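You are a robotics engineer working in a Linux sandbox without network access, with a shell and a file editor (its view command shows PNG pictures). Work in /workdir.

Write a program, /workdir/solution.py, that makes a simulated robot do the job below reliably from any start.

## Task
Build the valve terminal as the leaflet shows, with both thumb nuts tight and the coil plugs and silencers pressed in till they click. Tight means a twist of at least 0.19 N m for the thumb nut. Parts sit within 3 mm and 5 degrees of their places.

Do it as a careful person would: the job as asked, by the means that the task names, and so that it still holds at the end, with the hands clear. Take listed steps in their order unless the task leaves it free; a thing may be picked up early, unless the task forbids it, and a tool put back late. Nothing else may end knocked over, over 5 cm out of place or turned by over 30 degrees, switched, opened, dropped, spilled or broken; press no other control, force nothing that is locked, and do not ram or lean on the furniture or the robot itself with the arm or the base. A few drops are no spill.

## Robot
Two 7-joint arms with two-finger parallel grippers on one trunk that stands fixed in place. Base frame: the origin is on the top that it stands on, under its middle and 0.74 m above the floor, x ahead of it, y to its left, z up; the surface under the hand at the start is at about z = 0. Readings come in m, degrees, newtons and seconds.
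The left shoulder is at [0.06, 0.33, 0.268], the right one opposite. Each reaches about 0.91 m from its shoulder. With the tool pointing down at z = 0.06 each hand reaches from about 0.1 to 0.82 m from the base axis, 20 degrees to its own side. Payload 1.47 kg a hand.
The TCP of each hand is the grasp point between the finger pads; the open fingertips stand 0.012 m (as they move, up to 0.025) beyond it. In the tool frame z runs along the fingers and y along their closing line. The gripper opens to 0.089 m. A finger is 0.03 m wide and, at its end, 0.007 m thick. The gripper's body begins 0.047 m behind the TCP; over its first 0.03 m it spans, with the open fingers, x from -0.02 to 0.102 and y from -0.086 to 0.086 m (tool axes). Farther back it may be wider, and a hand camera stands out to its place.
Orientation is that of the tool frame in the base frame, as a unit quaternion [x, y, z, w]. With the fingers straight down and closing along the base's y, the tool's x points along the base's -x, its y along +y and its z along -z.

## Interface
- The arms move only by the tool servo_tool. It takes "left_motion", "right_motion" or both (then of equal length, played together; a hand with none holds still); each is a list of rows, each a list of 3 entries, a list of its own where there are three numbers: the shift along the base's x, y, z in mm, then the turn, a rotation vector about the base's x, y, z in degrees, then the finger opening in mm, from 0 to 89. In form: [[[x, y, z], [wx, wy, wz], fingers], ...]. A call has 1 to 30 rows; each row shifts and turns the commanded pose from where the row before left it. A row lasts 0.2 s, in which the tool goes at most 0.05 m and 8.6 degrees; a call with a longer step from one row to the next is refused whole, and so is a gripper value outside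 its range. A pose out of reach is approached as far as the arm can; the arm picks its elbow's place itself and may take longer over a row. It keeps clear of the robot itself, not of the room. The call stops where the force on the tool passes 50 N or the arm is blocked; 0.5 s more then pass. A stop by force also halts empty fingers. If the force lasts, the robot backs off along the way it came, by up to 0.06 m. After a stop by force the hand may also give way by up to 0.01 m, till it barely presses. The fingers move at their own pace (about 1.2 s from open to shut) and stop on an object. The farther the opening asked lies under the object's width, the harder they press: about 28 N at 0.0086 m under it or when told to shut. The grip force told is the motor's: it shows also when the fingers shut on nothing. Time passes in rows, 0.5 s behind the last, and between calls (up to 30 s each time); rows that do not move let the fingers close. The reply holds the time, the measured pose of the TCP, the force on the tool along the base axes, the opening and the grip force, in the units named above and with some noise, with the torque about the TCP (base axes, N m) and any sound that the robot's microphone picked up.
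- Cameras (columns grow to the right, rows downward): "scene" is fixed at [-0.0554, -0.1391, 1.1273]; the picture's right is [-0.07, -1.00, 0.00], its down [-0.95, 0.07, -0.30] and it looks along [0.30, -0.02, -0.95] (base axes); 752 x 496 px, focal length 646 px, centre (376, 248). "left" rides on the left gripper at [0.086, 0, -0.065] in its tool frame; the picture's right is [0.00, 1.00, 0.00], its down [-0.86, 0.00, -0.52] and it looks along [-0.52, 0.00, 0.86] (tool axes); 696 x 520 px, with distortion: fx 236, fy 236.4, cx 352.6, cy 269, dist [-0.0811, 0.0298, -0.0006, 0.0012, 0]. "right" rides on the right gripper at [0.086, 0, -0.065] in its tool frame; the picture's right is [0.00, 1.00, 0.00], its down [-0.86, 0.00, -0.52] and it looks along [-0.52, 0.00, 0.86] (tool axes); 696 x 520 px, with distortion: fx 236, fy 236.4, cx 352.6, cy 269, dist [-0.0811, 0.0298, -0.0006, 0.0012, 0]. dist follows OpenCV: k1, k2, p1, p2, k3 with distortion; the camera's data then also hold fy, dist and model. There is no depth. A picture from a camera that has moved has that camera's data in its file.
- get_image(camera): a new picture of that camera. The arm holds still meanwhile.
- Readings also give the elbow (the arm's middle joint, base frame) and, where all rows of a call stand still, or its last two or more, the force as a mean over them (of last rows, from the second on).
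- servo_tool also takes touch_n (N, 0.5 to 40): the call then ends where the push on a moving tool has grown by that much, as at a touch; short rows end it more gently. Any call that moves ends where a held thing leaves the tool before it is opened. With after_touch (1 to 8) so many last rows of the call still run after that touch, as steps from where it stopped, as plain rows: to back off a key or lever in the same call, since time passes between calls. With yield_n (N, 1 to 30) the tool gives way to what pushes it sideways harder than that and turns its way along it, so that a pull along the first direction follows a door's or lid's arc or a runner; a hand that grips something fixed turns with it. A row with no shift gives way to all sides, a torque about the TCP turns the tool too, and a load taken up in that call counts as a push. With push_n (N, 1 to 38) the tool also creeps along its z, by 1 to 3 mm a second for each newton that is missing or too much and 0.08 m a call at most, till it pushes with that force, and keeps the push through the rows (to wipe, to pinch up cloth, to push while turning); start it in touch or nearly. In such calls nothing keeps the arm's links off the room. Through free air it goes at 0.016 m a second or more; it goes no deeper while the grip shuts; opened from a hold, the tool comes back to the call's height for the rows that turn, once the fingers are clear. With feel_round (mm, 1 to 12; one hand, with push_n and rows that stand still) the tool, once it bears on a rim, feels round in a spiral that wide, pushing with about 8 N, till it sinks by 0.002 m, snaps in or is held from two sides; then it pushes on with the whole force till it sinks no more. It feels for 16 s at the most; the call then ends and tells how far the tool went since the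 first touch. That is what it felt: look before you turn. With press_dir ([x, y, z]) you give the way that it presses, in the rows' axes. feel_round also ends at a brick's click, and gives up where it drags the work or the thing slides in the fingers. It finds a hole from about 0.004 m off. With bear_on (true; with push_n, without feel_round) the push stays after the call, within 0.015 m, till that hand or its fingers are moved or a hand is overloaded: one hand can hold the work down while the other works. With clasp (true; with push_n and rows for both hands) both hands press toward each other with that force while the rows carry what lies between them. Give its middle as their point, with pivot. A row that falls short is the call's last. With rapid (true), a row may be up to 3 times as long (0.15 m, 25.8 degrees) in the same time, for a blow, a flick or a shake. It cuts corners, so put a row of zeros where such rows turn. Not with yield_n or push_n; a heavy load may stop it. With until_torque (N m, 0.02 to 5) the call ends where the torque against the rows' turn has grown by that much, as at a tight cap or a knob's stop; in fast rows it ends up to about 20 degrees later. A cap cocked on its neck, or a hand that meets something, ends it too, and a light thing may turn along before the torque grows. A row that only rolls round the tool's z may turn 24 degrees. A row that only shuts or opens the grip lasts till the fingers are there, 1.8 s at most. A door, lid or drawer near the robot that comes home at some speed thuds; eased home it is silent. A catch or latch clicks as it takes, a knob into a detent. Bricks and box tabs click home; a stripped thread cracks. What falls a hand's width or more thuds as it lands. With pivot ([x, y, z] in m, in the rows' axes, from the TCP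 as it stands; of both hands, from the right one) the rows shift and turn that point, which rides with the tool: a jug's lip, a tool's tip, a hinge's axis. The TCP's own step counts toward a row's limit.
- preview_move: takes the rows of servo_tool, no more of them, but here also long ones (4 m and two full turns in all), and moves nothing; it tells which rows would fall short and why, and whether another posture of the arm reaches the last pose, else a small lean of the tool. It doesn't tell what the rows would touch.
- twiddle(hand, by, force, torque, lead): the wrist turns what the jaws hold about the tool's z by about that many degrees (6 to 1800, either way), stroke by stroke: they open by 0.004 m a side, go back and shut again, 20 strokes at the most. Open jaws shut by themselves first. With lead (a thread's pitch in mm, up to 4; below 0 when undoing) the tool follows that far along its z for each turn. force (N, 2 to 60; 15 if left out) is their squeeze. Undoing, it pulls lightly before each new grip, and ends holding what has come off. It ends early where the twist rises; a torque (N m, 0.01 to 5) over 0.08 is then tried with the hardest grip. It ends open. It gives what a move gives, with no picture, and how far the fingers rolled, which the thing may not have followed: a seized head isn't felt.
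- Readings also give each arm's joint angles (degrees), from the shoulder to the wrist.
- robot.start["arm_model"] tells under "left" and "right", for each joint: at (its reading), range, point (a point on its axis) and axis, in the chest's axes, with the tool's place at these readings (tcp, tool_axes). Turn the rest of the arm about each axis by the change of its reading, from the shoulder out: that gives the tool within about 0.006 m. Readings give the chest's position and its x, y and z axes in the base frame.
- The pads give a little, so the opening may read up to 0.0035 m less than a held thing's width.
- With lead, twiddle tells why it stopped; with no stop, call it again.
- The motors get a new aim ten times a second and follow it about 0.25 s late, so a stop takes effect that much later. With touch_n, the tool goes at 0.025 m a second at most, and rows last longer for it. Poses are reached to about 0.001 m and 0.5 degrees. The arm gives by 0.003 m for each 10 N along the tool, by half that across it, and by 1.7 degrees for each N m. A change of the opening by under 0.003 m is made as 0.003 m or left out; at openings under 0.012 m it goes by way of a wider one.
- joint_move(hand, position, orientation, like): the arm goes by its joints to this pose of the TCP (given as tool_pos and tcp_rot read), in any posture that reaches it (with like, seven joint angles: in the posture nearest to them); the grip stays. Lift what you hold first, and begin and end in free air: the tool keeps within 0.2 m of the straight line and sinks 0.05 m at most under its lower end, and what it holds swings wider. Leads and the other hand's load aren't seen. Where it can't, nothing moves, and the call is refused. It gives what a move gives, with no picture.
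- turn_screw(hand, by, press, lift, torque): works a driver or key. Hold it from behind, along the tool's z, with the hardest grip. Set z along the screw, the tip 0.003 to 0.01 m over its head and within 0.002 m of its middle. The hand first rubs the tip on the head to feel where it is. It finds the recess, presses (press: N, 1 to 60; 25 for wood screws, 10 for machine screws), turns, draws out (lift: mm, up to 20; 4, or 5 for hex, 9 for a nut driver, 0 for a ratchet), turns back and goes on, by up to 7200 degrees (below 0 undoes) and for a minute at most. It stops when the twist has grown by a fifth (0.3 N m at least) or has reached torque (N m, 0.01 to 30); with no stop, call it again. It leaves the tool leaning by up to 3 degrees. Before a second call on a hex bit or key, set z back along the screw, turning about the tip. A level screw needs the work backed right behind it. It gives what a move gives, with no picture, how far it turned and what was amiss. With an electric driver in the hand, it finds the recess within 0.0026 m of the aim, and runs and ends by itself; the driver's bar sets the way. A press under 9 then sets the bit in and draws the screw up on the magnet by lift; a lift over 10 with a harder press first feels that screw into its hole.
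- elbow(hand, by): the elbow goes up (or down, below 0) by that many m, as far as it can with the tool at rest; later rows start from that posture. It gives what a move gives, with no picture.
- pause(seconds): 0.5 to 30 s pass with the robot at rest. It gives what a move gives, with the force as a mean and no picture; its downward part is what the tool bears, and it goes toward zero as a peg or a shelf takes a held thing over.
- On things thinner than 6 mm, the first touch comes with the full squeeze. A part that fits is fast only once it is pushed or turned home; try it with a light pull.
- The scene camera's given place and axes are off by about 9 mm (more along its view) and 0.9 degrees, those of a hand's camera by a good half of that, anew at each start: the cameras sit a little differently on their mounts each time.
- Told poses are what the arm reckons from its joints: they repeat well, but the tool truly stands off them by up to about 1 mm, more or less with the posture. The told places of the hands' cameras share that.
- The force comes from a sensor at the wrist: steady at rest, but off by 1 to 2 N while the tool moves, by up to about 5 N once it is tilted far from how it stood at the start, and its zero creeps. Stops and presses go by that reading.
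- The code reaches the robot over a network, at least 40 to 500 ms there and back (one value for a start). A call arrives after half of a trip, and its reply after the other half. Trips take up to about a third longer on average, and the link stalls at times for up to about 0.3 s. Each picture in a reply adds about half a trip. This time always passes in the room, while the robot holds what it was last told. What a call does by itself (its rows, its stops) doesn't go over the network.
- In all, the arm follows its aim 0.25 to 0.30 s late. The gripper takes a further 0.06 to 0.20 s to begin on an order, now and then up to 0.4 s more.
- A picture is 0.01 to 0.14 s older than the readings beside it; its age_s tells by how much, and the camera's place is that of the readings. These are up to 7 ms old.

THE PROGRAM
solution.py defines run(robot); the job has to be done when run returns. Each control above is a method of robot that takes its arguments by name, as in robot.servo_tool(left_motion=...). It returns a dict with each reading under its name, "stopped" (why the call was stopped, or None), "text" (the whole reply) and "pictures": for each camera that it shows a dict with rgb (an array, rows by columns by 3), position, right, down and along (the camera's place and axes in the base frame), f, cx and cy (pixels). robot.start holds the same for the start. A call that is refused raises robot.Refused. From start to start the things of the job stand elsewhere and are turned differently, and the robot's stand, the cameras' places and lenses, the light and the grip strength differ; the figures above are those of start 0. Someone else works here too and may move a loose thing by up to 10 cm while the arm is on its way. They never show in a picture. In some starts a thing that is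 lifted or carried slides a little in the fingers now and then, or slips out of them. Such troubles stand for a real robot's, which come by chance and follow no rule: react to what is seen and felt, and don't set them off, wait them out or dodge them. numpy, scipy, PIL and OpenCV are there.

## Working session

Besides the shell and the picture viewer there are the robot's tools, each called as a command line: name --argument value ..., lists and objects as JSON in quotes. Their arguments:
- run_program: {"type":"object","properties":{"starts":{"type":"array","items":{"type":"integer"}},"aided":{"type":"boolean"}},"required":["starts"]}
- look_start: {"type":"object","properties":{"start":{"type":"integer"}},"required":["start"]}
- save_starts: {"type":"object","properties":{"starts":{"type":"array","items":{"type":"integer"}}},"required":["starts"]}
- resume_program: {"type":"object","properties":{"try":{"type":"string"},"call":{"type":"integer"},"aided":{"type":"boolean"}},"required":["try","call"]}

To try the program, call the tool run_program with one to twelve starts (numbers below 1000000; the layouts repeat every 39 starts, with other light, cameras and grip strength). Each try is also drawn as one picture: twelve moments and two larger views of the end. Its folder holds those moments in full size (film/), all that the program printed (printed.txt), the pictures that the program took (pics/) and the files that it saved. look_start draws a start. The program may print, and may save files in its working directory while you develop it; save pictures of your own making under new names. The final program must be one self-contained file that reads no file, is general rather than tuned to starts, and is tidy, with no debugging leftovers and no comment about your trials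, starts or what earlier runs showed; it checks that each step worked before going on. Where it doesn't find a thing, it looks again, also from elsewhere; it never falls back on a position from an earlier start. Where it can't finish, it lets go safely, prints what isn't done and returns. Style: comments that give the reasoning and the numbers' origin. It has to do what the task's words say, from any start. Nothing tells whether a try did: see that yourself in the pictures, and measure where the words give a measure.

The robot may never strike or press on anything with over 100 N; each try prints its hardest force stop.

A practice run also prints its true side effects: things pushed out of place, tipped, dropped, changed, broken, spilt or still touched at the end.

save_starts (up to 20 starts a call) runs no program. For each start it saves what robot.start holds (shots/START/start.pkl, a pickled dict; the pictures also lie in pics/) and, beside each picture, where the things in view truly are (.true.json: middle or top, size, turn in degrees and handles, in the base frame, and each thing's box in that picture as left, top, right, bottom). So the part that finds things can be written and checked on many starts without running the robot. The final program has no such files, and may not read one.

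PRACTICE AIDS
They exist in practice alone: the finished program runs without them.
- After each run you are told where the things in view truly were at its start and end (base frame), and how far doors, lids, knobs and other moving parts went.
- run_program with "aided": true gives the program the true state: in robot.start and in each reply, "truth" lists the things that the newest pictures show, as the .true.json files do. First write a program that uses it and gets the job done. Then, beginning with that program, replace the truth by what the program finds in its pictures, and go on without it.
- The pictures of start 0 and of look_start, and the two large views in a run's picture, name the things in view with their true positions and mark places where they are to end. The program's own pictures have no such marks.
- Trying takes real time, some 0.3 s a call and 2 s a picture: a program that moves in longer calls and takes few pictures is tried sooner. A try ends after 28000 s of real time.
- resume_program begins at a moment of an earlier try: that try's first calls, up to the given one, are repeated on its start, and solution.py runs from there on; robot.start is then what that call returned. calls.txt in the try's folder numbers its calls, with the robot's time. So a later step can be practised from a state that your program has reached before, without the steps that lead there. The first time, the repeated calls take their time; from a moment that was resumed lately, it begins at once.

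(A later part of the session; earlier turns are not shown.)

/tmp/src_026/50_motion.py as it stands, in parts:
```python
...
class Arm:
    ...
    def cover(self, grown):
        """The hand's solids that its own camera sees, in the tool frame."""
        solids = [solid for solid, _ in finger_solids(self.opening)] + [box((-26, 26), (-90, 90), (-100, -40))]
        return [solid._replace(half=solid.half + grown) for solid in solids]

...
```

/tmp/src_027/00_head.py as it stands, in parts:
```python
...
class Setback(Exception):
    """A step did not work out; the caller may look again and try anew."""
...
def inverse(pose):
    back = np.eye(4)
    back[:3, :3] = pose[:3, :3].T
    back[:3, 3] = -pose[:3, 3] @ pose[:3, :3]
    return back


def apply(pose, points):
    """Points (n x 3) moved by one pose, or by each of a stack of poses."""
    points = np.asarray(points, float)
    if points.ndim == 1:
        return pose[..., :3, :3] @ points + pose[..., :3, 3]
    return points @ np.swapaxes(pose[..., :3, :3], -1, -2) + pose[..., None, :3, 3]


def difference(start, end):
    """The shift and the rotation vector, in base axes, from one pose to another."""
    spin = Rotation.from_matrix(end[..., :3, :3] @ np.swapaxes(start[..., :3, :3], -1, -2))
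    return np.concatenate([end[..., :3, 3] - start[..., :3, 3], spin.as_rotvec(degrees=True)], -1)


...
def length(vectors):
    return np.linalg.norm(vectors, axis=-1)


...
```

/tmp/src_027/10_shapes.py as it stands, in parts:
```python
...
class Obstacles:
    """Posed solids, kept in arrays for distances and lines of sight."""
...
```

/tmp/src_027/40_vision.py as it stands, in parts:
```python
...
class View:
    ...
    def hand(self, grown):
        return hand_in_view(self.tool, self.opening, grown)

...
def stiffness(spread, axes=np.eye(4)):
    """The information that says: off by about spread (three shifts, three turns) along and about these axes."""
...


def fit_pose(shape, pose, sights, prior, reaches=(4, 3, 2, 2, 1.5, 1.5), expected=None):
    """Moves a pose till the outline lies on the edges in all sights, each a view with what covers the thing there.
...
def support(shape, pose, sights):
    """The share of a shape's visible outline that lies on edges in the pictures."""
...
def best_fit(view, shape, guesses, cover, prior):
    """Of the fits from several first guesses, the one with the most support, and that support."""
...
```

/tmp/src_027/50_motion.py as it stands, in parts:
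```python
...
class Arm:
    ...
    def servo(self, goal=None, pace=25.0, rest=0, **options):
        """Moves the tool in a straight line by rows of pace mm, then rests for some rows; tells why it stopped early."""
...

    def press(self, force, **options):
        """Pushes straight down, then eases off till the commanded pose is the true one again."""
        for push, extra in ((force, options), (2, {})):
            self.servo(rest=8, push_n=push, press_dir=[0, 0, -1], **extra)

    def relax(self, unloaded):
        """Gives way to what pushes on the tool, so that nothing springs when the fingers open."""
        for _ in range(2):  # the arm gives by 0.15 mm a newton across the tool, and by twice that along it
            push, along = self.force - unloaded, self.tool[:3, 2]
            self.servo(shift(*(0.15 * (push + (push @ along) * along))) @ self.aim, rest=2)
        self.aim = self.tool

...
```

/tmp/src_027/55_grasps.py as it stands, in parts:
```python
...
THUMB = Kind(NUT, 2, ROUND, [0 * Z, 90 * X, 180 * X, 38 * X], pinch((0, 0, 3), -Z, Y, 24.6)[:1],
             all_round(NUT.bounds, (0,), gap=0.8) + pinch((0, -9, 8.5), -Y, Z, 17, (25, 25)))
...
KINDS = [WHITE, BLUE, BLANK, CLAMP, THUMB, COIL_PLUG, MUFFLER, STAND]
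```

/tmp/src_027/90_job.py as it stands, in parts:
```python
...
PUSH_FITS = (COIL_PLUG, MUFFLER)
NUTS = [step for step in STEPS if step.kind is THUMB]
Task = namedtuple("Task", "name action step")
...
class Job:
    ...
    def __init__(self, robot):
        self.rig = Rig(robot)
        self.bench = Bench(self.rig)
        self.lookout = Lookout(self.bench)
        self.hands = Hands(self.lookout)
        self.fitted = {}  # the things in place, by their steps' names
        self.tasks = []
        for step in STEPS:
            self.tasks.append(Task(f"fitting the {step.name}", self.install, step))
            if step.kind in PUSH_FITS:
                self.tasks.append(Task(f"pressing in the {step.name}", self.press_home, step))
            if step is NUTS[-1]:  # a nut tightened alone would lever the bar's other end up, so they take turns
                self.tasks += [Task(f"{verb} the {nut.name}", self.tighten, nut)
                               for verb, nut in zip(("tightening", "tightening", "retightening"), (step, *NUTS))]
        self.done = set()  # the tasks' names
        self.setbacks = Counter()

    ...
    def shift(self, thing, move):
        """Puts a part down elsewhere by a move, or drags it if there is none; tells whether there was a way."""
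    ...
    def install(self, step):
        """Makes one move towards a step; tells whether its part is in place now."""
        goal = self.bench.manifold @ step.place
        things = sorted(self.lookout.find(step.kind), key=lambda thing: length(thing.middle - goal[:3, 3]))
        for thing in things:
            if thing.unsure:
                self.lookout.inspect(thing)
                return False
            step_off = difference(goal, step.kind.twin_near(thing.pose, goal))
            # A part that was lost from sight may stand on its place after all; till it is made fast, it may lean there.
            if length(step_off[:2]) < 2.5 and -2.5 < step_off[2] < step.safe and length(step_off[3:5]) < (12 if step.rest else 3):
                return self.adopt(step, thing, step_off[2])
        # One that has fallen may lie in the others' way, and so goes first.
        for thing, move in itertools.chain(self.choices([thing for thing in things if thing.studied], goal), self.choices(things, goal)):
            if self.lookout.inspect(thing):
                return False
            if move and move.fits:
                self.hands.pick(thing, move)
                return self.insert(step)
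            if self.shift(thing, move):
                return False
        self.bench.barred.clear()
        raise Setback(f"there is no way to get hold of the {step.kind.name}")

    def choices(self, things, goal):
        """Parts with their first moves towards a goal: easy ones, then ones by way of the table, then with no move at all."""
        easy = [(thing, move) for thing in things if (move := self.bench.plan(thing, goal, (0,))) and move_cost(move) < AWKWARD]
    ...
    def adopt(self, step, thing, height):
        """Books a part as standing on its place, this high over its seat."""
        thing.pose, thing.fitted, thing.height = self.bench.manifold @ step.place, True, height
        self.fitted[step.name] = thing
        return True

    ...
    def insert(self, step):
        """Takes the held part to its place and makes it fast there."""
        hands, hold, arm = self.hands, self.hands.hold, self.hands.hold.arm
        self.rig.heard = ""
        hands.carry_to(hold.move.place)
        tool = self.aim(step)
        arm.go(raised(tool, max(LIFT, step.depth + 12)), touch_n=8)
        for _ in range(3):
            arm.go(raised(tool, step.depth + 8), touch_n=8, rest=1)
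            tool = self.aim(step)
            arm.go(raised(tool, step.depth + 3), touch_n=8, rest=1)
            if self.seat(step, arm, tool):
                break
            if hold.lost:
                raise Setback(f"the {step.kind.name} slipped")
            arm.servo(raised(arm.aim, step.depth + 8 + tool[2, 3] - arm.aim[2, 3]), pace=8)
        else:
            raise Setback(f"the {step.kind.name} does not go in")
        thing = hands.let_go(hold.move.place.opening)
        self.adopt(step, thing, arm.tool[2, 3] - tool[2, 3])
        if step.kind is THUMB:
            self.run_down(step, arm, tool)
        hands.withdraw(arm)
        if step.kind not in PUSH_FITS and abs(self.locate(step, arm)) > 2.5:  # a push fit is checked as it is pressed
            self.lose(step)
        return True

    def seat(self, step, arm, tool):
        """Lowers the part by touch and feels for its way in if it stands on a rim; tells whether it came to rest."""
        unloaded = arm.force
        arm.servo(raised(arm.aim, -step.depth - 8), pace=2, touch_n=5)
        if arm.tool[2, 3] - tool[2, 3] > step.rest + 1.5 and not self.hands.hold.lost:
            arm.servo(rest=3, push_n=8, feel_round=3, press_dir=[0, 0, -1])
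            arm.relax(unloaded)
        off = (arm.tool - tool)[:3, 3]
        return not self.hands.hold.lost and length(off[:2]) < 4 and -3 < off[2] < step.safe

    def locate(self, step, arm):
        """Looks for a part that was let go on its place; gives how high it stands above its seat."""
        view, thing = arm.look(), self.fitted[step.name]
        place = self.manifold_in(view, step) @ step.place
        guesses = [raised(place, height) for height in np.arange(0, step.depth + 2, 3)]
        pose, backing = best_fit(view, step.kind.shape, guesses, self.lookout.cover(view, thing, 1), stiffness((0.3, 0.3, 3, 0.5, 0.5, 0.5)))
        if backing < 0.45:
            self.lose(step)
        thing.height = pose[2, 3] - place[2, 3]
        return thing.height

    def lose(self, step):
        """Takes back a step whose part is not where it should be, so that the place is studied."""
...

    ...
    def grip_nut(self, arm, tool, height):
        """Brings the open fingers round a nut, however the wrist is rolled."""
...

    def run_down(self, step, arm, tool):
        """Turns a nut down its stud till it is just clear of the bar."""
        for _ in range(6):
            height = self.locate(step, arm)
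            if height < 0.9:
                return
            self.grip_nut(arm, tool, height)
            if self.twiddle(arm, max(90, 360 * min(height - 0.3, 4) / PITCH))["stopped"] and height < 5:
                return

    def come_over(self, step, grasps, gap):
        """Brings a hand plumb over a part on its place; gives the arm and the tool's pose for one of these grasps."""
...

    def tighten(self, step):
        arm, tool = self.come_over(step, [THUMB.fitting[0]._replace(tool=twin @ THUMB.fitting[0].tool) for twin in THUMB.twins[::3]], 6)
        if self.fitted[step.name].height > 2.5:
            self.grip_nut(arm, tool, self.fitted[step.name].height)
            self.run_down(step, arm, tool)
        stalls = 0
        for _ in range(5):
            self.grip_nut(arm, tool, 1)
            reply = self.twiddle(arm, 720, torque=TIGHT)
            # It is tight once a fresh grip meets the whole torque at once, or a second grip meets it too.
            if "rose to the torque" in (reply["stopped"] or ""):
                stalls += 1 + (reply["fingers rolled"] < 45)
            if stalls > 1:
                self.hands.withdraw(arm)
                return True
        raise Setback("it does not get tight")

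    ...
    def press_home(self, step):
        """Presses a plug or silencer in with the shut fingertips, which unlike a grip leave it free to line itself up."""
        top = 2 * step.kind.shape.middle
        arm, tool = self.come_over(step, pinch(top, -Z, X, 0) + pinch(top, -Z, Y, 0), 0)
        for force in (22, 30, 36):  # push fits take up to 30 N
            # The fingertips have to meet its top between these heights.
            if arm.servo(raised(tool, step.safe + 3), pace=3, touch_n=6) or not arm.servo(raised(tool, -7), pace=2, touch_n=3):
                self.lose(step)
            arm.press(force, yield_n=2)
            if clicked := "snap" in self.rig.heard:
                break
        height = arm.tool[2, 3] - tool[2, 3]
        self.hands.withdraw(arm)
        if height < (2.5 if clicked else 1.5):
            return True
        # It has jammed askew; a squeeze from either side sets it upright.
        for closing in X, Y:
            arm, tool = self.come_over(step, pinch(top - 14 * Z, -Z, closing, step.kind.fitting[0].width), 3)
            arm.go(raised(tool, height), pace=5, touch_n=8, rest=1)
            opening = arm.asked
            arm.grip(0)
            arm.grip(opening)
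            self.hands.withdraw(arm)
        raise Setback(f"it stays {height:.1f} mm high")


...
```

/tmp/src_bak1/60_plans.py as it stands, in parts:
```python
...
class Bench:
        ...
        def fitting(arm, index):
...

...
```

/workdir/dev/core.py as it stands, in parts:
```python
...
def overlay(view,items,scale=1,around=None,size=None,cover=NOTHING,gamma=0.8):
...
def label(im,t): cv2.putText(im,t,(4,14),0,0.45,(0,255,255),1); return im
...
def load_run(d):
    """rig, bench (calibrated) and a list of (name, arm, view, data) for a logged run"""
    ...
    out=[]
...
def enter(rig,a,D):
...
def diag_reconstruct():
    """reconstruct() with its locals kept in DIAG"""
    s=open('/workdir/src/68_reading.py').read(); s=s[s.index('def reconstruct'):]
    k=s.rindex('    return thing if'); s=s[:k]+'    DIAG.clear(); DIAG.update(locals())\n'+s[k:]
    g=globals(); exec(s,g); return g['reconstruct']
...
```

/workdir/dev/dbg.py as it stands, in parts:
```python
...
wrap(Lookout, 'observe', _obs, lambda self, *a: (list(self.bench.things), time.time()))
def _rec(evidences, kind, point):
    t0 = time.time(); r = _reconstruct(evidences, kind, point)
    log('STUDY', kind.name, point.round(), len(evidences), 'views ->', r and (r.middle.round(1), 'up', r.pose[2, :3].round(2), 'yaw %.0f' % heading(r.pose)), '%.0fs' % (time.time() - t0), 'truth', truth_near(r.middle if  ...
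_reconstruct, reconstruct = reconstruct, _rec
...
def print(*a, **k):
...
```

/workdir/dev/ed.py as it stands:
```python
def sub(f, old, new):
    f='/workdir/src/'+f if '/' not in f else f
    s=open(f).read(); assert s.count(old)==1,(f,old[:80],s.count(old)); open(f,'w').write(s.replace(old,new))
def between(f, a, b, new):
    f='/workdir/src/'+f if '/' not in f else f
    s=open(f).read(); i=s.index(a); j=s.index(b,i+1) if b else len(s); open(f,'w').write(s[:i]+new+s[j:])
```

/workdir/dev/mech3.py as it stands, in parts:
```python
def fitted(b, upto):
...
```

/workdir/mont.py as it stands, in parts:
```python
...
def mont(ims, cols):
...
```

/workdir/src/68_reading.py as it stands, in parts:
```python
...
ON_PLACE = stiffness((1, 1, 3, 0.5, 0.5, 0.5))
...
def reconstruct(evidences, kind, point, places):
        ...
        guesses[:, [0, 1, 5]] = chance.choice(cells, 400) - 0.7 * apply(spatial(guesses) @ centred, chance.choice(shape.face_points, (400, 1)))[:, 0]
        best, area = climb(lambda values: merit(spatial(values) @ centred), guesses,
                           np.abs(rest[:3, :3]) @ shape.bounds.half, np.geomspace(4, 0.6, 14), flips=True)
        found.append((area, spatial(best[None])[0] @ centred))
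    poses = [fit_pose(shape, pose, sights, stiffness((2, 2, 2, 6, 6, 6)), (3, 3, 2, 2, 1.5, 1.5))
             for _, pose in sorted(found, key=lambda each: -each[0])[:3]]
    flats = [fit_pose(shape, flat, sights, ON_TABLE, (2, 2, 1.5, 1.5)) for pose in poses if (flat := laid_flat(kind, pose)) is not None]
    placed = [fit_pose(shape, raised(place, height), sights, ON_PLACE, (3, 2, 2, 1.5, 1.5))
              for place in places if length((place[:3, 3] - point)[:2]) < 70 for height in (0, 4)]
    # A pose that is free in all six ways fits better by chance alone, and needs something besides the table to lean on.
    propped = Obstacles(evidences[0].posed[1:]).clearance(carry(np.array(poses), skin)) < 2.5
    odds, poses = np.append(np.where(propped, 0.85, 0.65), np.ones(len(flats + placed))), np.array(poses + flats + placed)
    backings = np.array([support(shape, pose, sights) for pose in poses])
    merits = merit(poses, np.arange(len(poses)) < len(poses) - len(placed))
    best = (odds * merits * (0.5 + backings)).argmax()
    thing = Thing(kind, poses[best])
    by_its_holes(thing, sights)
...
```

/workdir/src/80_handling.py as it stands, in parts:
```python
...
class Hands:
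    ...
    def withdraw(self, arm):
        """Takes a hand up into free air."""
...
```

```bash
cd /workdir && cat > /tmp/e2.py <<'E'
import sys; sys.path.insert(0,'dev')
from ed import *
sub('68_reading.py','[:2]) < 70 for height','[:2]) < 100 for height')
J='90_job.py'
sub(J,'''            if step is NUTS[-1]:''','''            if step.kind is THUMB:
                self.tasks.append(Task(f"running down the {step.name}", self.run_down, step))
            if step is NUTS[-1]:''')
sub(J,'''        self.bench.barred.clear()
        raise Setback(f"there is no way to get hold of the {step.kind.name}")
''','''        self.bench.barred.clear()
        for thing in things:  # it may lie otherwise than it seemed
            thing.unsure = True
        raise Setback(f"there is no way to get hold of the {step.kind.name}")
''')
sub(J,'''self.bench.manifold @ step.place, True, height
''','''self.bench.manifold @ step.place, True, max(height, 0)
''')
sub(J,'''        if step.kind is THUMB:
            self.run_down(step, arm, tool)
        hands.withdraw(arm)
        if step.kind not in PUSH_FITS and abs(self.locate(step, arm)) > 2.5:  # a push fit is checked as it is pressed
            self.lose(step)
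''','''        if step.kind is THUMB:  # at once, since it only balances on the stud's tip
            self.spin(step, arm, tool)
        hands.withdraw(arm)
        if step.kind not in PUSH_FITS and abs(self.locate(step, arm)) > (step.safe if step.rest else 2.5):  # a push fit is checked as it is pressed
            self.lose(step)
''')
sub(J,'''        return not self.hands.hold.lost and length(off[:2]) < 4 and -3 < off[2] < step.safe
''','''        return "snap" in self.rig.heard or (not self.hands.hold.lost and length(off[:2]) < 4 and -3 < off[2] < step.safe)
''')
sub(J,'''        pose, backing = best_fit(view, step.kind.shape, guesses, self.lookout.cover(view, thing, 1), stiffness((0.3, 0.3, 3, 0.5, 0.5, 0.5)))
        if backing < 0.45:
            self.lose(step)
        thing.height = pose[2, 3] - place[2, 3]
        return thing.height
''','''        for prior in stiffness((0.3, 0.3, 3, 0.5, 0.5, 0.5)), ON_PLACE:  # the less play it is given sideways, the truer its height
            pose, backing = best_fit(view, step.kind.shape, guesses, self.lookout.cover(view, thing, 1), prior)
            if backing > 0.45:
                thing.height = pose[2, 3] - place[2, 3]
                return thing.height
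        self.lose(step)
''')
sub(J,'''    def run_down(self, step, arm, tool):
        """Turns a nut down its stud till it is just clear of the bar."""
''','''    def spin(self, step, arm, tool):
        """Turns a nut down its stud till it is just clear of the bar."""
''')
between(J,'''    def tighten(self, step):''','''        stalls = 0''','''    def come_to_nut(self, step):
        return self.come_over(step, [THUMB.fitting[0]._replace(tool=twin @ THUMB.fitting[0].tool) for twin in THUMB.twins[::3]], 6)

    def run_down(self, step):
        """Spins a nut down if it is not down yet; tells whether it was."""
        if self.fitted[step.name].height < 1.5:
            return True
        arm, tool = self.come_to_nut(step)
        self.grip_nut(arm, tool, self.fitted[step.name].height)
        self.spin(step, arm, tool)
        self.hands.withdraw(arm)
        return self.locate(step, arm) < 2.5

    def tighten(self, step):
        arm, tool = self.come_to_nut(step)
''')
sub(J,'''        for force in (22, 30, 36):  # push fits take up to 30 N
''','''        for force in (22, 26, 31, 36):  # push fits take up to 30 N
''')
sub(J,'''            arm.press(force, yield_n=2)
            if clicked := "snap" in self.rig.heard:
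                break
        height = arm.tool[2, 3] - tool[2, 3]
        self.hands.withdraw(arm)
        if height < (2.5 if clicked else 1.5):
''','''            arm.servo(rest=8, push_n=force, press_dir=[0, 0, -1], yield_n=2)
            home = "snap" in self.rig.heard  # a click as the push eases off is worth one more push
            arm.servo(rest=8, push_n=2, press_dir=[0, 0, -1])
            if home:
                break
        height = arm.tool[2, 3] - tool[2, 3]
        self.hands.withdraw(arm)
        if height < (2.5 if "snap" in self.rig.heard else 1.5):
''')
between('50_motion.py','    def press(self, force','    def relax(','')
E
python /tmp/e2.py; grep -h "locate\|twidd" runs/027_start4[5-9]/log.txt | cut -c1-60,130-330 | sed -n 1,60p
```

```text
  #59 PIC 014_l by locate
   locate 1.0 b 0.87 [(' valve', array([-0.1, -0.5,  0.4]), 
  #128 PIC 027_l by locate
   locate -0.0 b 0.89 [(' valve', array([-0.1, -0.5,  0.4]),
  #158 PIC 032_l by locate
   locate 0.0 b 0.95 [(' valve', array([-0.1, -0.5,  0.4]), 
  #217 PIC 041_l by locate
   locate 1.0 b 0.94 [(' valve', array([-0.1, -0.5,  0.4]), 
  #246 PIC 046_r by locate
   locate -0.1 b 0.97 [(' block', array([-0.1, -0.5,  0. ]),
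  #305 PIC 055_l by locate
   locate 0.1 b 1.00 [(' valve', array([11.8, -0.5, -5. ]), 
  #332 PIC 060_r by locate
   locate 5.8 b 0.92 [('mb nut', array([-0.2, -0.3,  5.5]), 
  #334 732s twidd r {'by': 1440.0, 'force': 15, 'lead': np.f0.06  0.02] q [ 77  24  -6 107   4  49 175] dR [  0.8   0.3 163.1]  {'fingers rolled': 1100.0, 'strokes': 7} 
  #335 PIC 061_r by locate
   locate 3.2 b 0.96 [('mb nut', array([-0.2, -0.3,  2.5]), 
  #337 796s twidd r {'by': np.float64(1046.609558360321), 'f-0.1] w 37.6 T [ 0.1  -0.07  0.02] q [ 71  24   0 108   0  48 158] dR [   0.1    0.9 -177.2]  {'fingers rolled': 880.0, 'strokes': 6} 
  #338 PIC 062_r by locate
   locate 0.1 b 0.96 [('mb nut', array([-0.2, -0.3,  0.5]), 
  #341 PIC 063_r by locate
   locate 0.2 b 0.96 [('mb nut', array([-0.2, -0.3,  0.5]), 
  #392 PIC 072_l by locate
   locate 6.8 b 0.91 [('mb nut', array([-0.2, -0.7,  5.5]), 
  #394 970s twidd l {'by': 1440.0, 'force': 15, 'lead': np.f  -0.03] q [  29    2   36  138   -2   39 -154] dR [  -0.3   -0.9 -130.7]  {'fingers rolled': 1030.0, 'strokes': 7} 
  #395 PIC 073_l by locate
   locate 3.1 b 0.93 [('mb nut', array([-0.2, -0.7,  3.5]), 
  #397 1034s twidd l {'by': np.float64(1012.9892642858348), 6  0.3] w 36.1 T [-0.09 -0.04 -0.03] q [  27    3   38  138   -2   39 -155] dR [  -1.    -0.1 -131.2]  {'fingers rolled': 900.0, 'strokes': 6} 
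  #398 PIC 074_l by locate
   locate 0.8 b 0.91 [('mb nut', array([-0.2, -0.7,  0.5]), 
  #401 PIC 075_l by locate
   locate 0.8 b 0.93 [('mb nut', array([-0.2, -0.7,  0.5]), 
  #407 1085s twidd l {'by': 720, 'force': 15, 'lead': np.flo T [-0.1  -0.01 -0.03] q [ 30   4  35 138  -3  40 -14] dR [-0.2  0.1  7.9] the twist at the wrist rose to the torque asked for {'fingers rolled': 345.0, 'strokes': 5} 
  #409 1099s twidd l {'by': 720, 'force': 15, 'lead': np.flo T [-0.1   0.   -0.04] q [ 30   3  35 138  -3  40 -20] dR [-0.2  0.1  2.4] the twist at the wrist rose to the torque asked for {'fingers rolled': 1.0, 'strokes': 2} 
  #424 1142s twidd r {'by': 720, 'force': 15, 'lead': np.flo7.6 T [ 0.06 -0.06  0.02] q [ 82  24 -12 108   7  48  96] dR [   0.3    0.4 -118.9] the twist at the wrist rose to the torque asked for {'fingers rolled': 169.0, 'strokes': 3} 
  #426 1156s twidd r {'by': 720, 'force': 15, 'lead': np.flo7.6 T [ 0.07 -0.2   0.02] q [ 82  24 -12 107   7  49  99] dR [   0.1    0.4 -122.5] the twist at the wrist rose to the torque asked for {'fingers rolled': 1.0, 'strokes': 2} 
  #435 1189s twidd r {'by': 720, 'force': 15, 'lead': np.flo7.6 T [ 0.06 -0.14  0.02] q [ 74 -15 -18 156  -7  38 -27] dR [ -0.2  -0.3 179.5] the twist at the wrist rose to the torque asked for {'fingers rolled': 1.0, 'strokes': 2} 
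  #56 PIC 013_l by locate
   locate 0.2 b 0.97 [(' valve', array([-0.2,  0.3,  0.4]), 
  #107 PIC 022_r by locate
   locate 0.9 b 0.95 [(' valve', array([-0.3,  0.3,  0.4]), 
  #137 PIC 027_l by locate
   locate 0.7 b 0.97 [(' valve', array([-0.4,  0.3,  0.4]), 
  #192 PIC 036_r by locate
   locate 0.4 b 0.98 [(' valve', array([-0.6,  0.3,  0.4]), 
  #223 PIC 041_l by locate
   locate 0.6 b 0.76 [(' block', array([-0.5,  0.3,  0. ]), 
  #255 PIC 046_r by locate
   locate 0.3 b 1.00 [(' valve', array([11.5,  0.3, -5. ]), 
  #276 PIC 051_r by locate
   locate 5.7 b 0.90 [('mb nut', array([-0.2,  0.5,  5.5]), 
  #278 595s twidd r {'by': 1440.0, 'force': 15, 'lead': np.f0.02  0.  ] q [ 80  36 -14  88  10  57 172] dR [ -0.1   0.4 159.8]  {'fingers rolled': 1100.0, 'strokes': 7} 
  #279 PIC 052_r by locate
   locate 3.4 b 0.93 [('mb nut', array([-0.2,  0.5,  2.5]), 
  #281 659s twidd r {'by': np.float64(1098.8492286489595), ' -0.2] w 37.1 T [-0.03 -0.05  0.  ] q [ 77  36 -11  89   8  55 174] dR [ -0.4  -0.3 159.5]  {'fingers rolled': 900.0, 'strokes': 6} 
  #282 PIC 053_r by locate
   locate 0.9 b 0.98 [('mb nut', array([-0.2,  0.5,  0.5]), 
  #285 PIC 054_r by locate
   locate 1.0 b 0.96 [('mb nut', array([-0.2,  0.5,  0.5]), 
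  #312 PIC 059_l by locate
```

```bash
cd /workdir && cat > /tmp/e3.py <<'E'
import sys; sys.path.insert(0,'dev')
from ed import *
J='90_job.py'
sub(J,'> (step.safe if step.rest else 2.5):','> 2.5:')
between(J,'''    def run_down(self, step):''','''    def tighten(''','''    def run_down(self, step):
        """Spins a nut down that was found again half way."""
        if self.fitted[step.name].height > 1.5:
            arm, tool = self.come_to_nut(step)
            self.grip_nut(arm, tool, self.fitted[step.name].height)
            self.spin(step, arm, tool)
            self.hands.withdraw(arm)
            if self.locate(step, arm) > 2.5:
                raise Setback("it does not go down its stud")
        return True

''')
sub('/workdir/dev/dbg.py','def _rec(evidences, kind, point):\n    t0 = time.time(); r = _reconstruct(evidences, kind, point)','def _rec(evidences, kind, point, places):\n    t0 = time.time(); r = _reconstruct(evidences, kind, point, places)')
E
python /tmp/e3.py; grep -n "\.press(" src/*.py; for s in 53 56; do echo == $s; grep -vE "^  #|^   (obs|manifold|hold|measure|low|locate)" runs/027_start$s/log.txt | grep -n -B3 -A3 "^SAY" | cut -c1-170 | head -90; done
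```

```text
== 53
1-BEGUN M [300.72  70.76] -90.1 8 tent [565.77  17.04] [array([ 0.69, -3.96,  3.9 , -0.44,  0.7 , -0.13]), array([-4.66, -2.16,  2.95,  0.13,  0.08, -0.05])]
2-SEARCH
3-PICK clamp bar [233.  68.   5.] left STAGE to [221. 511.   0.] cost 45 32 7 real 302
4:SAY making room: the clamp bar is not between the fingers
5-AGAIN making room 110s
6-DONE making room 110s
7-INSPECTED white valve [405.97 431.99  29.6 ]
--
10-SEAT white valve in station 1 True from [-0.19 -0.07  8.56  0.   -0.11  0.16] to [-0.89  1.03  0.46 -1.38 -0.57 -0.07]
11-DONE fitting the white valve in station 1 171s
12-PICK blue valve [337. 305.  30.] right fits cost 0 2 17 real 430
13:SAY fitting the blue valve in station 2: the blue valve does not sit well in the fingers
14-AGAIN fitting the blue valve in station 2 226s
15-PICK blue valve [164. 134.  30.] right fits cost 0 10 17 real 524
16:SAY fitting the blue valve in station 2: the blue valve is not between the fingers
17-AGAIN fitting the blue valve in station 2 249s
18-STUDY blue valve [161. 134.  30.] 4 views -> (array([160.1, 133.1,  29.6]), 'up', array([ 0., -0.,  1.]), 'yaw -17') 5s truth [(' valve', array([ 0.9, -1.1,  0.4]), -1
19-INSPECTED blue valve [163.76 133.88  29.6 ]
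--
28-SEAT white valve in station 3 True from [-0.1  -0.46  8.92 -0.13 -0.23  0.29] to [ 0.3  -0.36  0.12 -0.13 -0.23  0.29]
29-DONE fitting the white valve in station 3 420s
30-PICK blue valve [402. 151.  30.] left fits cost 0 17 0 real 823
31:SAY fitting the blue valve in station 5: the hand did not get through (stopped in row 3 (left hand): the held thing left the tool)
32-AGAIN fitting the blue valve in station 5 440s
33-STUDY blue valve [397. 151.  30.] 4 views -> (array([399.3, 150.8,  29.6]), 'up', array([-0.,  0.,  1.]), 'yaw 89') 5s truth [(' valve', array([-1.3,  0.2,  0.4]), 89.
34-INSPECTED blue valve [398.02 151.    16.6 ]
--
45-PICK thumb nut [158.  47.   9.] right fits cost 0 2 2 real 1059
46-SEAT left thumb nut True from [-0.06  0.15 13.88 -0.25 -0.01 -0.14] to [ 0.94 -1.75  4.58  0.32 -0.09 -0.23]
47-LOSE left thumb nut b 0.26 [('mb nut', array([-1. , -0.6,  2.5]), 163.0, 0)]
48:SAY fitting the left thumb nut: the thumb nut is not seen on its place
49-AGAIN fitting the left thumb nut 698s
50-STUDY thumb nut [289. 193.  84.] 4 views -> (array([287.7, 193.3,  81.2]), 'up', array([-0.08,  0.03,  1.  ]), 'yaw -174') 3s truth [('mb nut', array([ 0.3, -1.3, -0.2
51-INSPECTED thumb nut [289.04 192.58  84.33]
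--
84-   REFUSED joint_move it found no way there; nothing moved [ -37.   48.   99.  153.  -40.  131. -134.]
85-   REFUSED joint_move it found no way there; nothing moved [ -18.   71.   99.  153.  -45.  127. -140.]
86-   REFUSED joint_move it found no way there; nothing moved [ -24.   71.  109.  153.  -41.  129. -143.]
87:SAY fitting the left silencer: the robot refuses the way
88-AGAIN fitting the left silencer 1466s
89-PICK silencer [ 207. -304.    8.] left STAGE to [400. -82.  10.] cost 19 7 10 real 2261
90:SAY fitting the left silencer: the arm was stopped on its way
91-AGAIN fitting the left silencer 1498s
92-STUDY silencer [ 419. -168.    8.] 3 views -> (array([ 418. , -167.3,   10.4]), 'up', array([ 0.51, -0.86, -0.07]), 'yaw -167') 1s truth [('lencer', array([-1. ,  0.3,
93-INSPECTED silencer [ 435.66 -166.07    8.48]
--
110-   REFUSED joint_move it found no way there; nothing moved [ 58. -39.  82. 160.  12.  84. 140.]
111-   REFUSED joint_move it found no way there; nothing moved [ 58. -39.  82. 160.  12.  84. 140.]
112-   REFUSED joint_move it found no way there; nothing moved [ 58. -39.  82. 160.  12.  84. 140.]
113:SAY fitting the right silencer: the robot refuses the way
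114-AGAIN fitting the right silencer 1674s
115-PICK silencer [  76. -202.    8.] right STAGE to [  73. -129.   10.] cost 19 67 11 real 2538
116-   REFUSED joint_move it found no way there; nothing moved [  64.  -23.  -75.  165.    7.   79. -153.]
117-   REFUSED joint_move it found no way there; nothing moved [  64.  -23.  -75.  165.    7.   79. -153.]
118-   REFUSED joint_move it found no way there; nothing moved [  64.  -23.  -75.  165.    7.   79. -153.]
119-   REFUSED joint_move it found no way there; nothing moved [  64.  -23.  -75.  165.    7.   79. -153.]
120:SAY fitting the right silencer: the robot refuses the way
121-AGAIN fitting the right silencer 1694s
122-DRAG silencer [  76. -202.    8.] left way [58. 39.  0.] tool z [-0.61 -0.35 -0.71] cost 15
123-   truth after [('lencer', array([ 4.6,  2.1, -0.5]), 55.0, 93)]
--
144-INSPECTED silencer [ 105.27 -194.97    8.48]
145-AGAIN fitting the right silencer 1907s
146-PICK silencer [ 105. -194.    8.] left fits cost 0 20 1 real 2812
147:SAY fitting the right silencer: the fingers did not close on the silencer as they should
148-AGAIN fitting the right silencer 1939s
149-STUDY silencer [ 107. -193.    8.] 3 views -> (array([ 107.6, -189.9,    8.5]), 'up', array([-0.71,  0.71, -0.05]), 'yaw 69') 2s truth [('lencer', array([-0.6, -1.1, 
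150-INSPECTED silencer [ 107.34 -192.9     8.48]
--
153-SEAT right silencer True from [-0.09 -0.12 16.69 -0.15 -0.12 -0.06] to [ 2.61 -0.32  1.49 -1.32  0.2  -3.22]
154-DONE fitting the right silencer 2026s
155-DONE pressing in the right silencer 2041s
156:SAY real 2953 cpu 270 sim 2050 calls 998 pics 171 fitted 14
== 56
23-PICK clamp bar [178.  -2.   5.] left fits cost 0 3 17 real 741
24-SEAT clamp bar True from [-0.36 -0.07 24.72 -0.03 -0.07  0.08] to [ 0.64 -0.17 -0.28 -0.03 -0.07  0.08]
25-LOSE clamp bar b 1.00 [(' valve', array([11.4, -0.2, -5. ]), -90.0, 0), (' valve', array([11.4, 35.8, -5. ]), -90.0, 0), ('mp bar', array([-1.6, -0.2, -0. ]), -90.0, 0
26:SAY fitting the clamp bar: the clamp bar is not seen on its place
27-AGAIN fitting the clamp bar 456s
28-STUDY clamp bar [289.  70.  68.] 4 views -> (array([287.3,  70.2,  65.5]), 'up', array([-0.  ,  0.03,  1.  ]), 'yaw 90') 2s truth [(' valve', array([12.7, -0.2, -5.5])
29-INSPECTED clamp bar [288.58  70.23  67.61]
--
58-   REFUSED joint_move it found no way there; nothing moved [-22. -24.  69. 165.  -6.  78. 151.]
59-   REFUSED joint_move it found no way there; nothing moved [-22. -24.  69. 165.  -6.  78. 151.]
60-   REFUSED joint_move it found no way there; nothing moved [-22. -24.  69. 165.  -6.  78. 151.]
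61:SAY fitting the coil plug in station 5: no free way for the arm
62-AGAIN fitting the coil plug in station 5 1343s
63-DRAG coil plug [ 162. -372.    9.] left way [ 69. -14.   0.] tool z [-0.61 -0.35 -0.71] cost 19
64-   truth after [('l plug', array([ 66.2, -14.7,   0.2]), -114.0, 90)]
--
79-SEAT right silencer True from [ 0.52 -0.23 16.72  0.18 -0.1   0.23] to [ 0.92 -0.33  0.62  0.18 -0.1   0.23]
80-DONE fitting the right silencer 1673s
81-DONE pressing in the right silencer 1692s
82:SAY real 2451 cpu 156 sim 1703 calls 689 pics 112 fitted 14
```

```bash
cd /workdir && n=$(grep -n "LOSE clamp" runs/027_start56/log.txt | cut -d: -f1); sed -n "$((n-16)),$((n))p" runs/027_start56/log.txt | cut -c1-230; echo; n=$(grep -n "the arm was stopped on its way" runs/027_start53/log.txt | cut -d: -f1); sed -n "$((n-14)),$((n+8))p" runs/027_start53/log.txt | cut -c1-330; echo;  n=$(grep -n "does not sit well" runs/027_start53/log.txt | cut -d: -f1); sed -n "$((n-14)),$((n+1))p" runs/027_start53/log.txt | cut -c1-230
```

```text
   measure 0.87 [ 0.01 -0.79 -0.19 -0.    0.16 -0.11] truth [('mp bar', array([-0.2,  0.6, -0.7]), -90.0, 0)]
   manifold [-0.09 -0.3   0.58 -0.15  0.    0.  ]
  #212 445s servo l {'touch_n': 8} [288.   34.2 121.8] F [-0.1 -0.2 -0.8] w 13.9 T [-0.01 -0.04  0.01] q [ 56  -9  -4 146  -1  43 -37] dR    
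  #213 446s servo l {'touch_n': 8} [287.1  34.  117.1] F [ 0.  -0.1 -0.9] w 13.9 T [-0.01 -0.03  0.01] q [ 56  -8  -3 146  -1  42 -37] dR    
  #214 PIC 041_l by aim
   measure 0.84 [ 0.01 -0.03 -0.07 -0.   -0.08 -0.  ] truth [('mp bar', array([-0.2,  0.4, -0.8]), -90.0, 0)]
   manifold [-0.35 -0.15  0.56 -0.15 -0.01 -0.  ]
  #215 448s servo l {'touch_n': 8} [287.1  34.  111.8] F [ 0.  -0.1 -0.9] w 13.9 T [-0.01 -0.01  0.01] q [ 56  -8  -3 146  -1  41 -37] dR    
  #216 452s servo l {'touch_n': 5} [288.1  33.9  86.8] F [-0.2 -0.2  0.1] w 13.9 T [-0.03 -0.07  0.01] q [ 56  -4  -3 148   0  36 -37] dR [-0.  -0.1  0.1] stopped in row 15 (left hand): the force on the tool changed by as muc  
SEAT clamp bar True from [-0.36 -0.07 24.72 -0.03 -0.07  0.08] to [ 0.64 -0.17 -0.28 -0.03 -0.07  0.08]
  #217 454s servo l  [287.   33.8  86.7] F [-0.2 -0.1 -0.1] w 20.4 T [ 0.02 -0.05  0.01] q [ 56  -4  -3 148   0  36 -37] dR [-0.  -0.1  0.1]   
  #218 455s servo l  [287.6  34.1 112. ] F [ 0.   0.3 -0.2] w 20.4 T [-0.05 -0.02  0.01] q [ 55  -8  -3 146  -1  41 -37] dR [-0.2 -0.1  0.1]   
  #219 456s servo l  [287.2  34.6 116.8] F [-0.1  0.   0. ] w 20.4 T [ 0.   -0.03  0.01] q [ 55  -8  -3 146  -1  42 -37] dR [-0.  -0.1  0.1]   
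  #220 PIC 042_l by locate
   manifold [-0.24 -0.3   0.63 -0.11  0.04  0.01]
   locate 2.6 b 1.00 [(' valve', array([11.4, -0.2, -5. ]), -90.0, 0), ('mp bar', array([-1.6, -0.2, -0. ]), -90.0, 0)]
LOSE clamp bar b 1.00 [(' valve', array([11.4, -0.2, -5. ]), -90.0, 0), (' valve', array([11.4, 35.8, -5. ]), -90.0, 0), ('mp bar', array([-1.6, -0.2, -0. ]), -90.0, 0)]

  #676 1483s joint l  [499.4 -23.2 242.9] F [ 0.2 -0.7  0.1] w 34.8 T [ 0.06  0.   -0.05] q [ 19  10   4 115  63  59 -94] dR    dq 2.7
  #677 1485s joint l  [ 238.2 -270.3  103.8] F [ 0.5 -0.4  0.3] w 34.8 T [ 0.07  0.   -0.1 ] q [  62   31   -1  109   86   49 -130] dR    dq 1.1
  #678 PIC 120_l by look_again
   obs 15 things 0.2s  +silen(209,-304,8|-32,93 s1.1 t2.3)
  #679 1487s servo l  [ 240.4 -271.8  103.6] F [ 0.2 -0.5  0.2] w 34.8 T [ 0.06 -0.02 -0.08] q [  62   31   -1  109   87   48 -130] dR    
  #680 1490s servo l {'touch_n': 8} [ 212.2 -300.    53.1] F [ 0.5 -0.2  0.5] w 34.8 T [ 0.06 -0.01 -0.08] q [  64   40    2  104   93   43 -134] dR    
  #681 1492s servo l {'touch_n': 8} [ 212.4 -300.2   28. ] F [ 0.3 -0.6  0.1] w 34.8 T [ 0.05  0.   -0.08] q [  64   43    3  102   94   43 -137] dR    
  #682 PIC 121_l by pick
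   low 0.57 [-0.24  0.03  0.04] truth [('lencer', array([-1.9,  0.4, -0.5]), -122.0, 93)]
  #683 1494s servo l  [ 212.4 -300.2   28. ] F [ 0.1 -0.3  0. ] w 16.5 T [ 0.02  0.   -0.06] q [  64   43    3  102   94   43 -137] dR    
   hold vs plan [ 0.52  0.   -0.14 -0.    0.04  0.  ]
  #684 1495s servo l  [ 212.1 -299.7   52.5] F [ 0.1 -0.7 -0.2] w 16.5 T [ 0.07 -0.03 -0.08] q [  64   40    3  104   93   43 -134] dR    
  #685 1496s servo l  [ 241.4 -271.3  102.6] F [ 0.2 -0.5 -0.5] w 16.5 T [ 0.02  0.01 -0.08] q [  62   31   -1  109   87   48 -130] dR    
  #686 1498s joint l  [ 392.1 -117.   103.3] F [0.9 1.1 0.5] w 0.0 T [-0.02  0.   -0.05] q [  64   20  -23  128  105   48 -138] dR  stopped (left hand): the held thing left the tool; the commanded pose   dq 3.8
SAY fitting the left silencer: the arm was stopped on its way
  #687 PIC 122_l by recover
   obs 15 things 0.4s  +holde(395,-221,9|-91,0 s0.8 t2.4) +silen(436,-166,8|2,93 s1.1 t2.3?)
AGAIN fitting the left silencer 1498s
  #688 1502s servo l  [ 389.3 -120.   103.1] F [ 0.2 -0.6  0.1] w 88.5 T [ 0.04  0.   -0.04] q [  65   20  -23  128  105   48 -138] dR    
  #689 1503s joint l  [ 362.  -161.9  103.4] F [ 0.2 -0.8 -0.1] w 88.5 T [ 0.07  0.01 -0.08] q [  58   26  -12  113   69   51 -134] dR    dq 3.3
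  #690 1505s joint l  [ 378.7 -167.4  100.3] F [ 0.1 -0.4  0. ] w 88.5 T [ 0.05  0.   -0.05] q [  54   31   -5   98   33   55 -131] dR    dq 2.9
  #691 1506s joint l  [ 451.6 -166.7  120.7] F [-0.3 -0.2  0. ] w 88.5 T [-0.01 -0.04 -0.02] q [  51   37    1   82   -1   60 -128] dR    dq 1.2
  #692 PIC 123_l by visit

  #84 196s servo r  [328.1 312.2 116.3] F [-0.1 -0.2  0.3] w 42.3 T [ 0.03 -0.01  0.  ] q [ 68  55  -1  52   1  72 -79] dR    
  #85 199s servo r {'touch_n': 8} [328.3 312.1  66.4] F [ 0.1 -0.1  0.3] w 42.3 T [0.01 0.01 0.  ] q [ 67  58   0  56   0  66 -79] dR    
  #86 201s servo r {'touch_n': 8} [328.3 312.1  41.4] F [0.2 0.  0.6] w 42.3 T [-0.01  0.03  0.01] q [ 67  60   0  57   0  64 -79] dR    
  #87 PIC 018_r by pick
   low 0.83 [-0.54  0.19  0.33] truth [(' valve', array([-0.4, -2. ,  0.1]), -124.0, 0)]
  #88 202s servo r  [328.3 312.2  41.6] F [ 0.1 -0.4  0.8] w 21.9 T [0.01 0.04 0.01] q [ 67  59   0  57   0  64 -79] dR    
   hold vs plan [ 1.4   0.    0.11  0.   -0.01  0.  ]
  #89 204s servo r  [328.4 312.5  66.1] F [ 0.  -0.2 -0.8] w 21.9 T [0.02 0.01 0.  ] q [ 67  58   0  56   0  66 -78] dR    
  #90 205s servo r  [328.  312.7 115.8] F [ 0.  -0.1 -0.6] w 21.9 T [0.01 0.01 0.  ] q [ 67  55   1  52   0  73 -78] dR    
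  #91 208s joint r  [321.4 239.2 143.4] F [ 0.2 -0.1 -0.7] w 21.9 T [0.01 0.04 0.  ] q [ 61  33   5  87  -2  58 -96] dR    dq 3.7
  #92 209s joint r  [289.6 124.1 142.3] F [ 0.2 -0.2 -0.7] w 21.9 T [0.02 0.06 0.01] q [  59   10    4  121    0   44 -116] dR    dq 2.5
  #93 210s joint r  [289.2 106.9 120.7] F [ 0.2 -0.5 -0.8] w 21.9 T [0.07 0.04 0.  ] q [  63   12   -1  120    0   47 -118] dR    dq 0.9
  #94 PIC 019_r by aim
   measure 0.28 [ 0.   -0.14 -0.12  0.   -0.   -0.  ] truth [(' valve', array([1. , 0.2, 0. ]), -90.0, 0)]
SAY fitting the blue valve in station 2: the blue valve does not sit well in the fingers
  #95 212s joint r  [315.3 119.9 144.7] F [ 0.1  0.1 -0.6] w 21.9 T [-0.02  0.02 -0.01] q [ 59  12   2 118  -1  47 -79] dR    dq 1.7
```

```bash
cd /workdir && python - <<'E'
import sys; sys.path.insert(0,'dev')
from ed import *
sub('90_job.py','abs(self.locate(step, arm)) > 2.5:  # a push','abs(self.locate(step, arm)) > step.safe:  # a push')
E
grep -h "measure" runs/027_*/log.txt | awk '{print $2}' | sort -n | head -30 | tr '\n' ' '; echo; grep -B1 -H "measure 0\.[0-3]" runs/027_*/log.txt | cut -c1-200
cat > dev/t62.py <<'E'
from core import *
KK={k.name:k for k in KINDS}; ims=[]
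for c in sys.argv[1:]:
    s,pic=c.split(':'); rig,b,out=load_run('runs/'+s)
    n,a,D=[o for o in out if o[0].startswith(pic)][0]; v=enter(rig,a,D)
    k=KK[D['hold'][0]]; pose=v.tool@D['hold'][1]; cover=Obstacles(v.hand(0))
    p2=fit_pose(k.shape,pose,[(v,cover)],stiffness((1,1,1,1,1,1)),(5,4,3,2,1.5,1.5))
    print(c,support(k.shape,pose,[(v,cover)]),support(k.shape,p2,[(v,cover)]),difference(D['hold'][1]@shift(*k.shape.middle),inverse(v.tool)@p2@shift(*k.shape.middle)))
    for p in pose,p2: ims.append(label(overlay(v,[(k.shape,p)],2,apply(pose,k.shape.middle),(190,190),cover,0.6),c))
cv2.imwrite('v/out.png',mont(ims,4))
E
```

```text
0.28 0.28 0.30 0.36 0.36 0.36 0.36 0.38 0.38 0.38 0.39 0.40 0.41 0.41 0.43 0.44 0.45 0.45 0.47 0.47 0.48 0.48 0.48 0.48 0.48 0.49 0.49 0.49 0.49 0.49 
runs/027_start48/log.txt-  #165 PIC 032_r by aim
runs/027_start48/log.txt:   measure 0.36 [ 0.    0.82  4.16 -0.02 -0.    0.03] truth [(' valve', array([ 0.9, -0.9,  3.9]), -90.0, 0)]
--
runs/027_start48/log.txt-  #336 PIC 065_r by aim
runs/027_start48/log.txt:   measure 0.36 [-0.    0.4  -0.58  0.    0.    0.  ] truth [('mb nut', array([-0.6,  0.1, -0.4]), 37.0, 1)]
--
runs/027_start48/log.txt-  #651 PIC 107_l by set_down
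runs/027_start48/log.txt:   measure 0.38 [ 0.   -0.01 -0.23 -0.    0.    0.  ] truth [('lencer', array([ 0.2,  1.4, -0.7]), 120.0, 93)]
--
runs/027_start49/log.txt-  #80 PIC 014_l by set_down
runs/027_start49/log.txt:   measure 0.28 [-0.13 -0.24  0.23 -0.   -0.   -0.  ] truth []
--
runs/027_start49/log.txt-  #176 PIC 033_l by set_down
runs/027_start49/log.txt:   measure 0.38 [ 0.56 -0.53 -1.01 -0.01  0.01 -0.  ] truth [(' valve', array([-0.2,  0.7, -1.5]), 0.0, 0)]
--
runs/027_start49/log.txt-  #196 PIC 037_l by aim
runs/027_start49/log.txt:   measure 0.38 [-0.   -0.26  0.04  0.01  0.   -0.01] truth [(' valve', array([ 1.5, -0.3, -0.2]), -90.0, 0)]
--
runs/027_start49/log.txt-  #499 PIC 087_l by aim
runs/027_start49/log.txt:   measure 0.30 [-0.09  0.04 -0.21  0.    0.   -0.  ] truth [('l plug', array([-1.2,  0.8,  0.6]), 0.0, 1)]
--
runs/027_start49/log.txt-  #678 PIC 112_l by set_down
runs/027_start49/log.txt:   measure 0.36 [ 0.   -0.31 -0.14 -0.   -0.    0.02] truth [('lencer', array([ 0.9,  0.4, -0.5]), 121.0, 93)]
--
runs/027_start53/log.txt-  #94 PIC 019_r by aim
runs/027_start53/log.txt:   measure 0.28 [ 0.   -0.14 -0.12  0.   -0.   -0.  ] truth [(' valve', array([1. , 0.2, 0. ]), -90.0, 0)]
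--
runs/027_start53/log.txt-  #98 PIC 020_r by set_down
runs/027_start53/log.txt:   measure 0.36 [-0.    0.3  -0.35  0.02 -0.   -0.01] truth [(' valve', array([-0.9, -1.2, -0.9]), 90.0, 0)]
--
runs/027_start53/log.txt-  #142 PIC 031_r by aim
runs/027_start53/log.txt:   measure 0.39 [-0.01  0.54 -0.33  0.01  0.    0.01] truth [(' valve', array([-0.1, -0.5, -0.5]), -90.0, 0)]
```

```bash
cd /workdir && OMP_NUM_THREADS=1 python dev/t62.py 027_start53:019 027_start49:037 027_start49:087 027_start48:065
```

```text
027_start53:019 0.2868775 0.45488736 [ 0.11  0.54 -0.15  0.99 -0.14 -1.11]
027_start49:037 0.39196262 0.587601 [-0.59 -0.49  0.26  0.55 -0.36 -0.41]
027_start49:087 0.34353927 0.7565123 [-0.97 -1.1   0.26 -0.03  0.29 -0.28]
027_start48:065 0.2850214 0.9409416 [-0.47  1.35 -0.79  0.03 -0.64 -0.  ]
```

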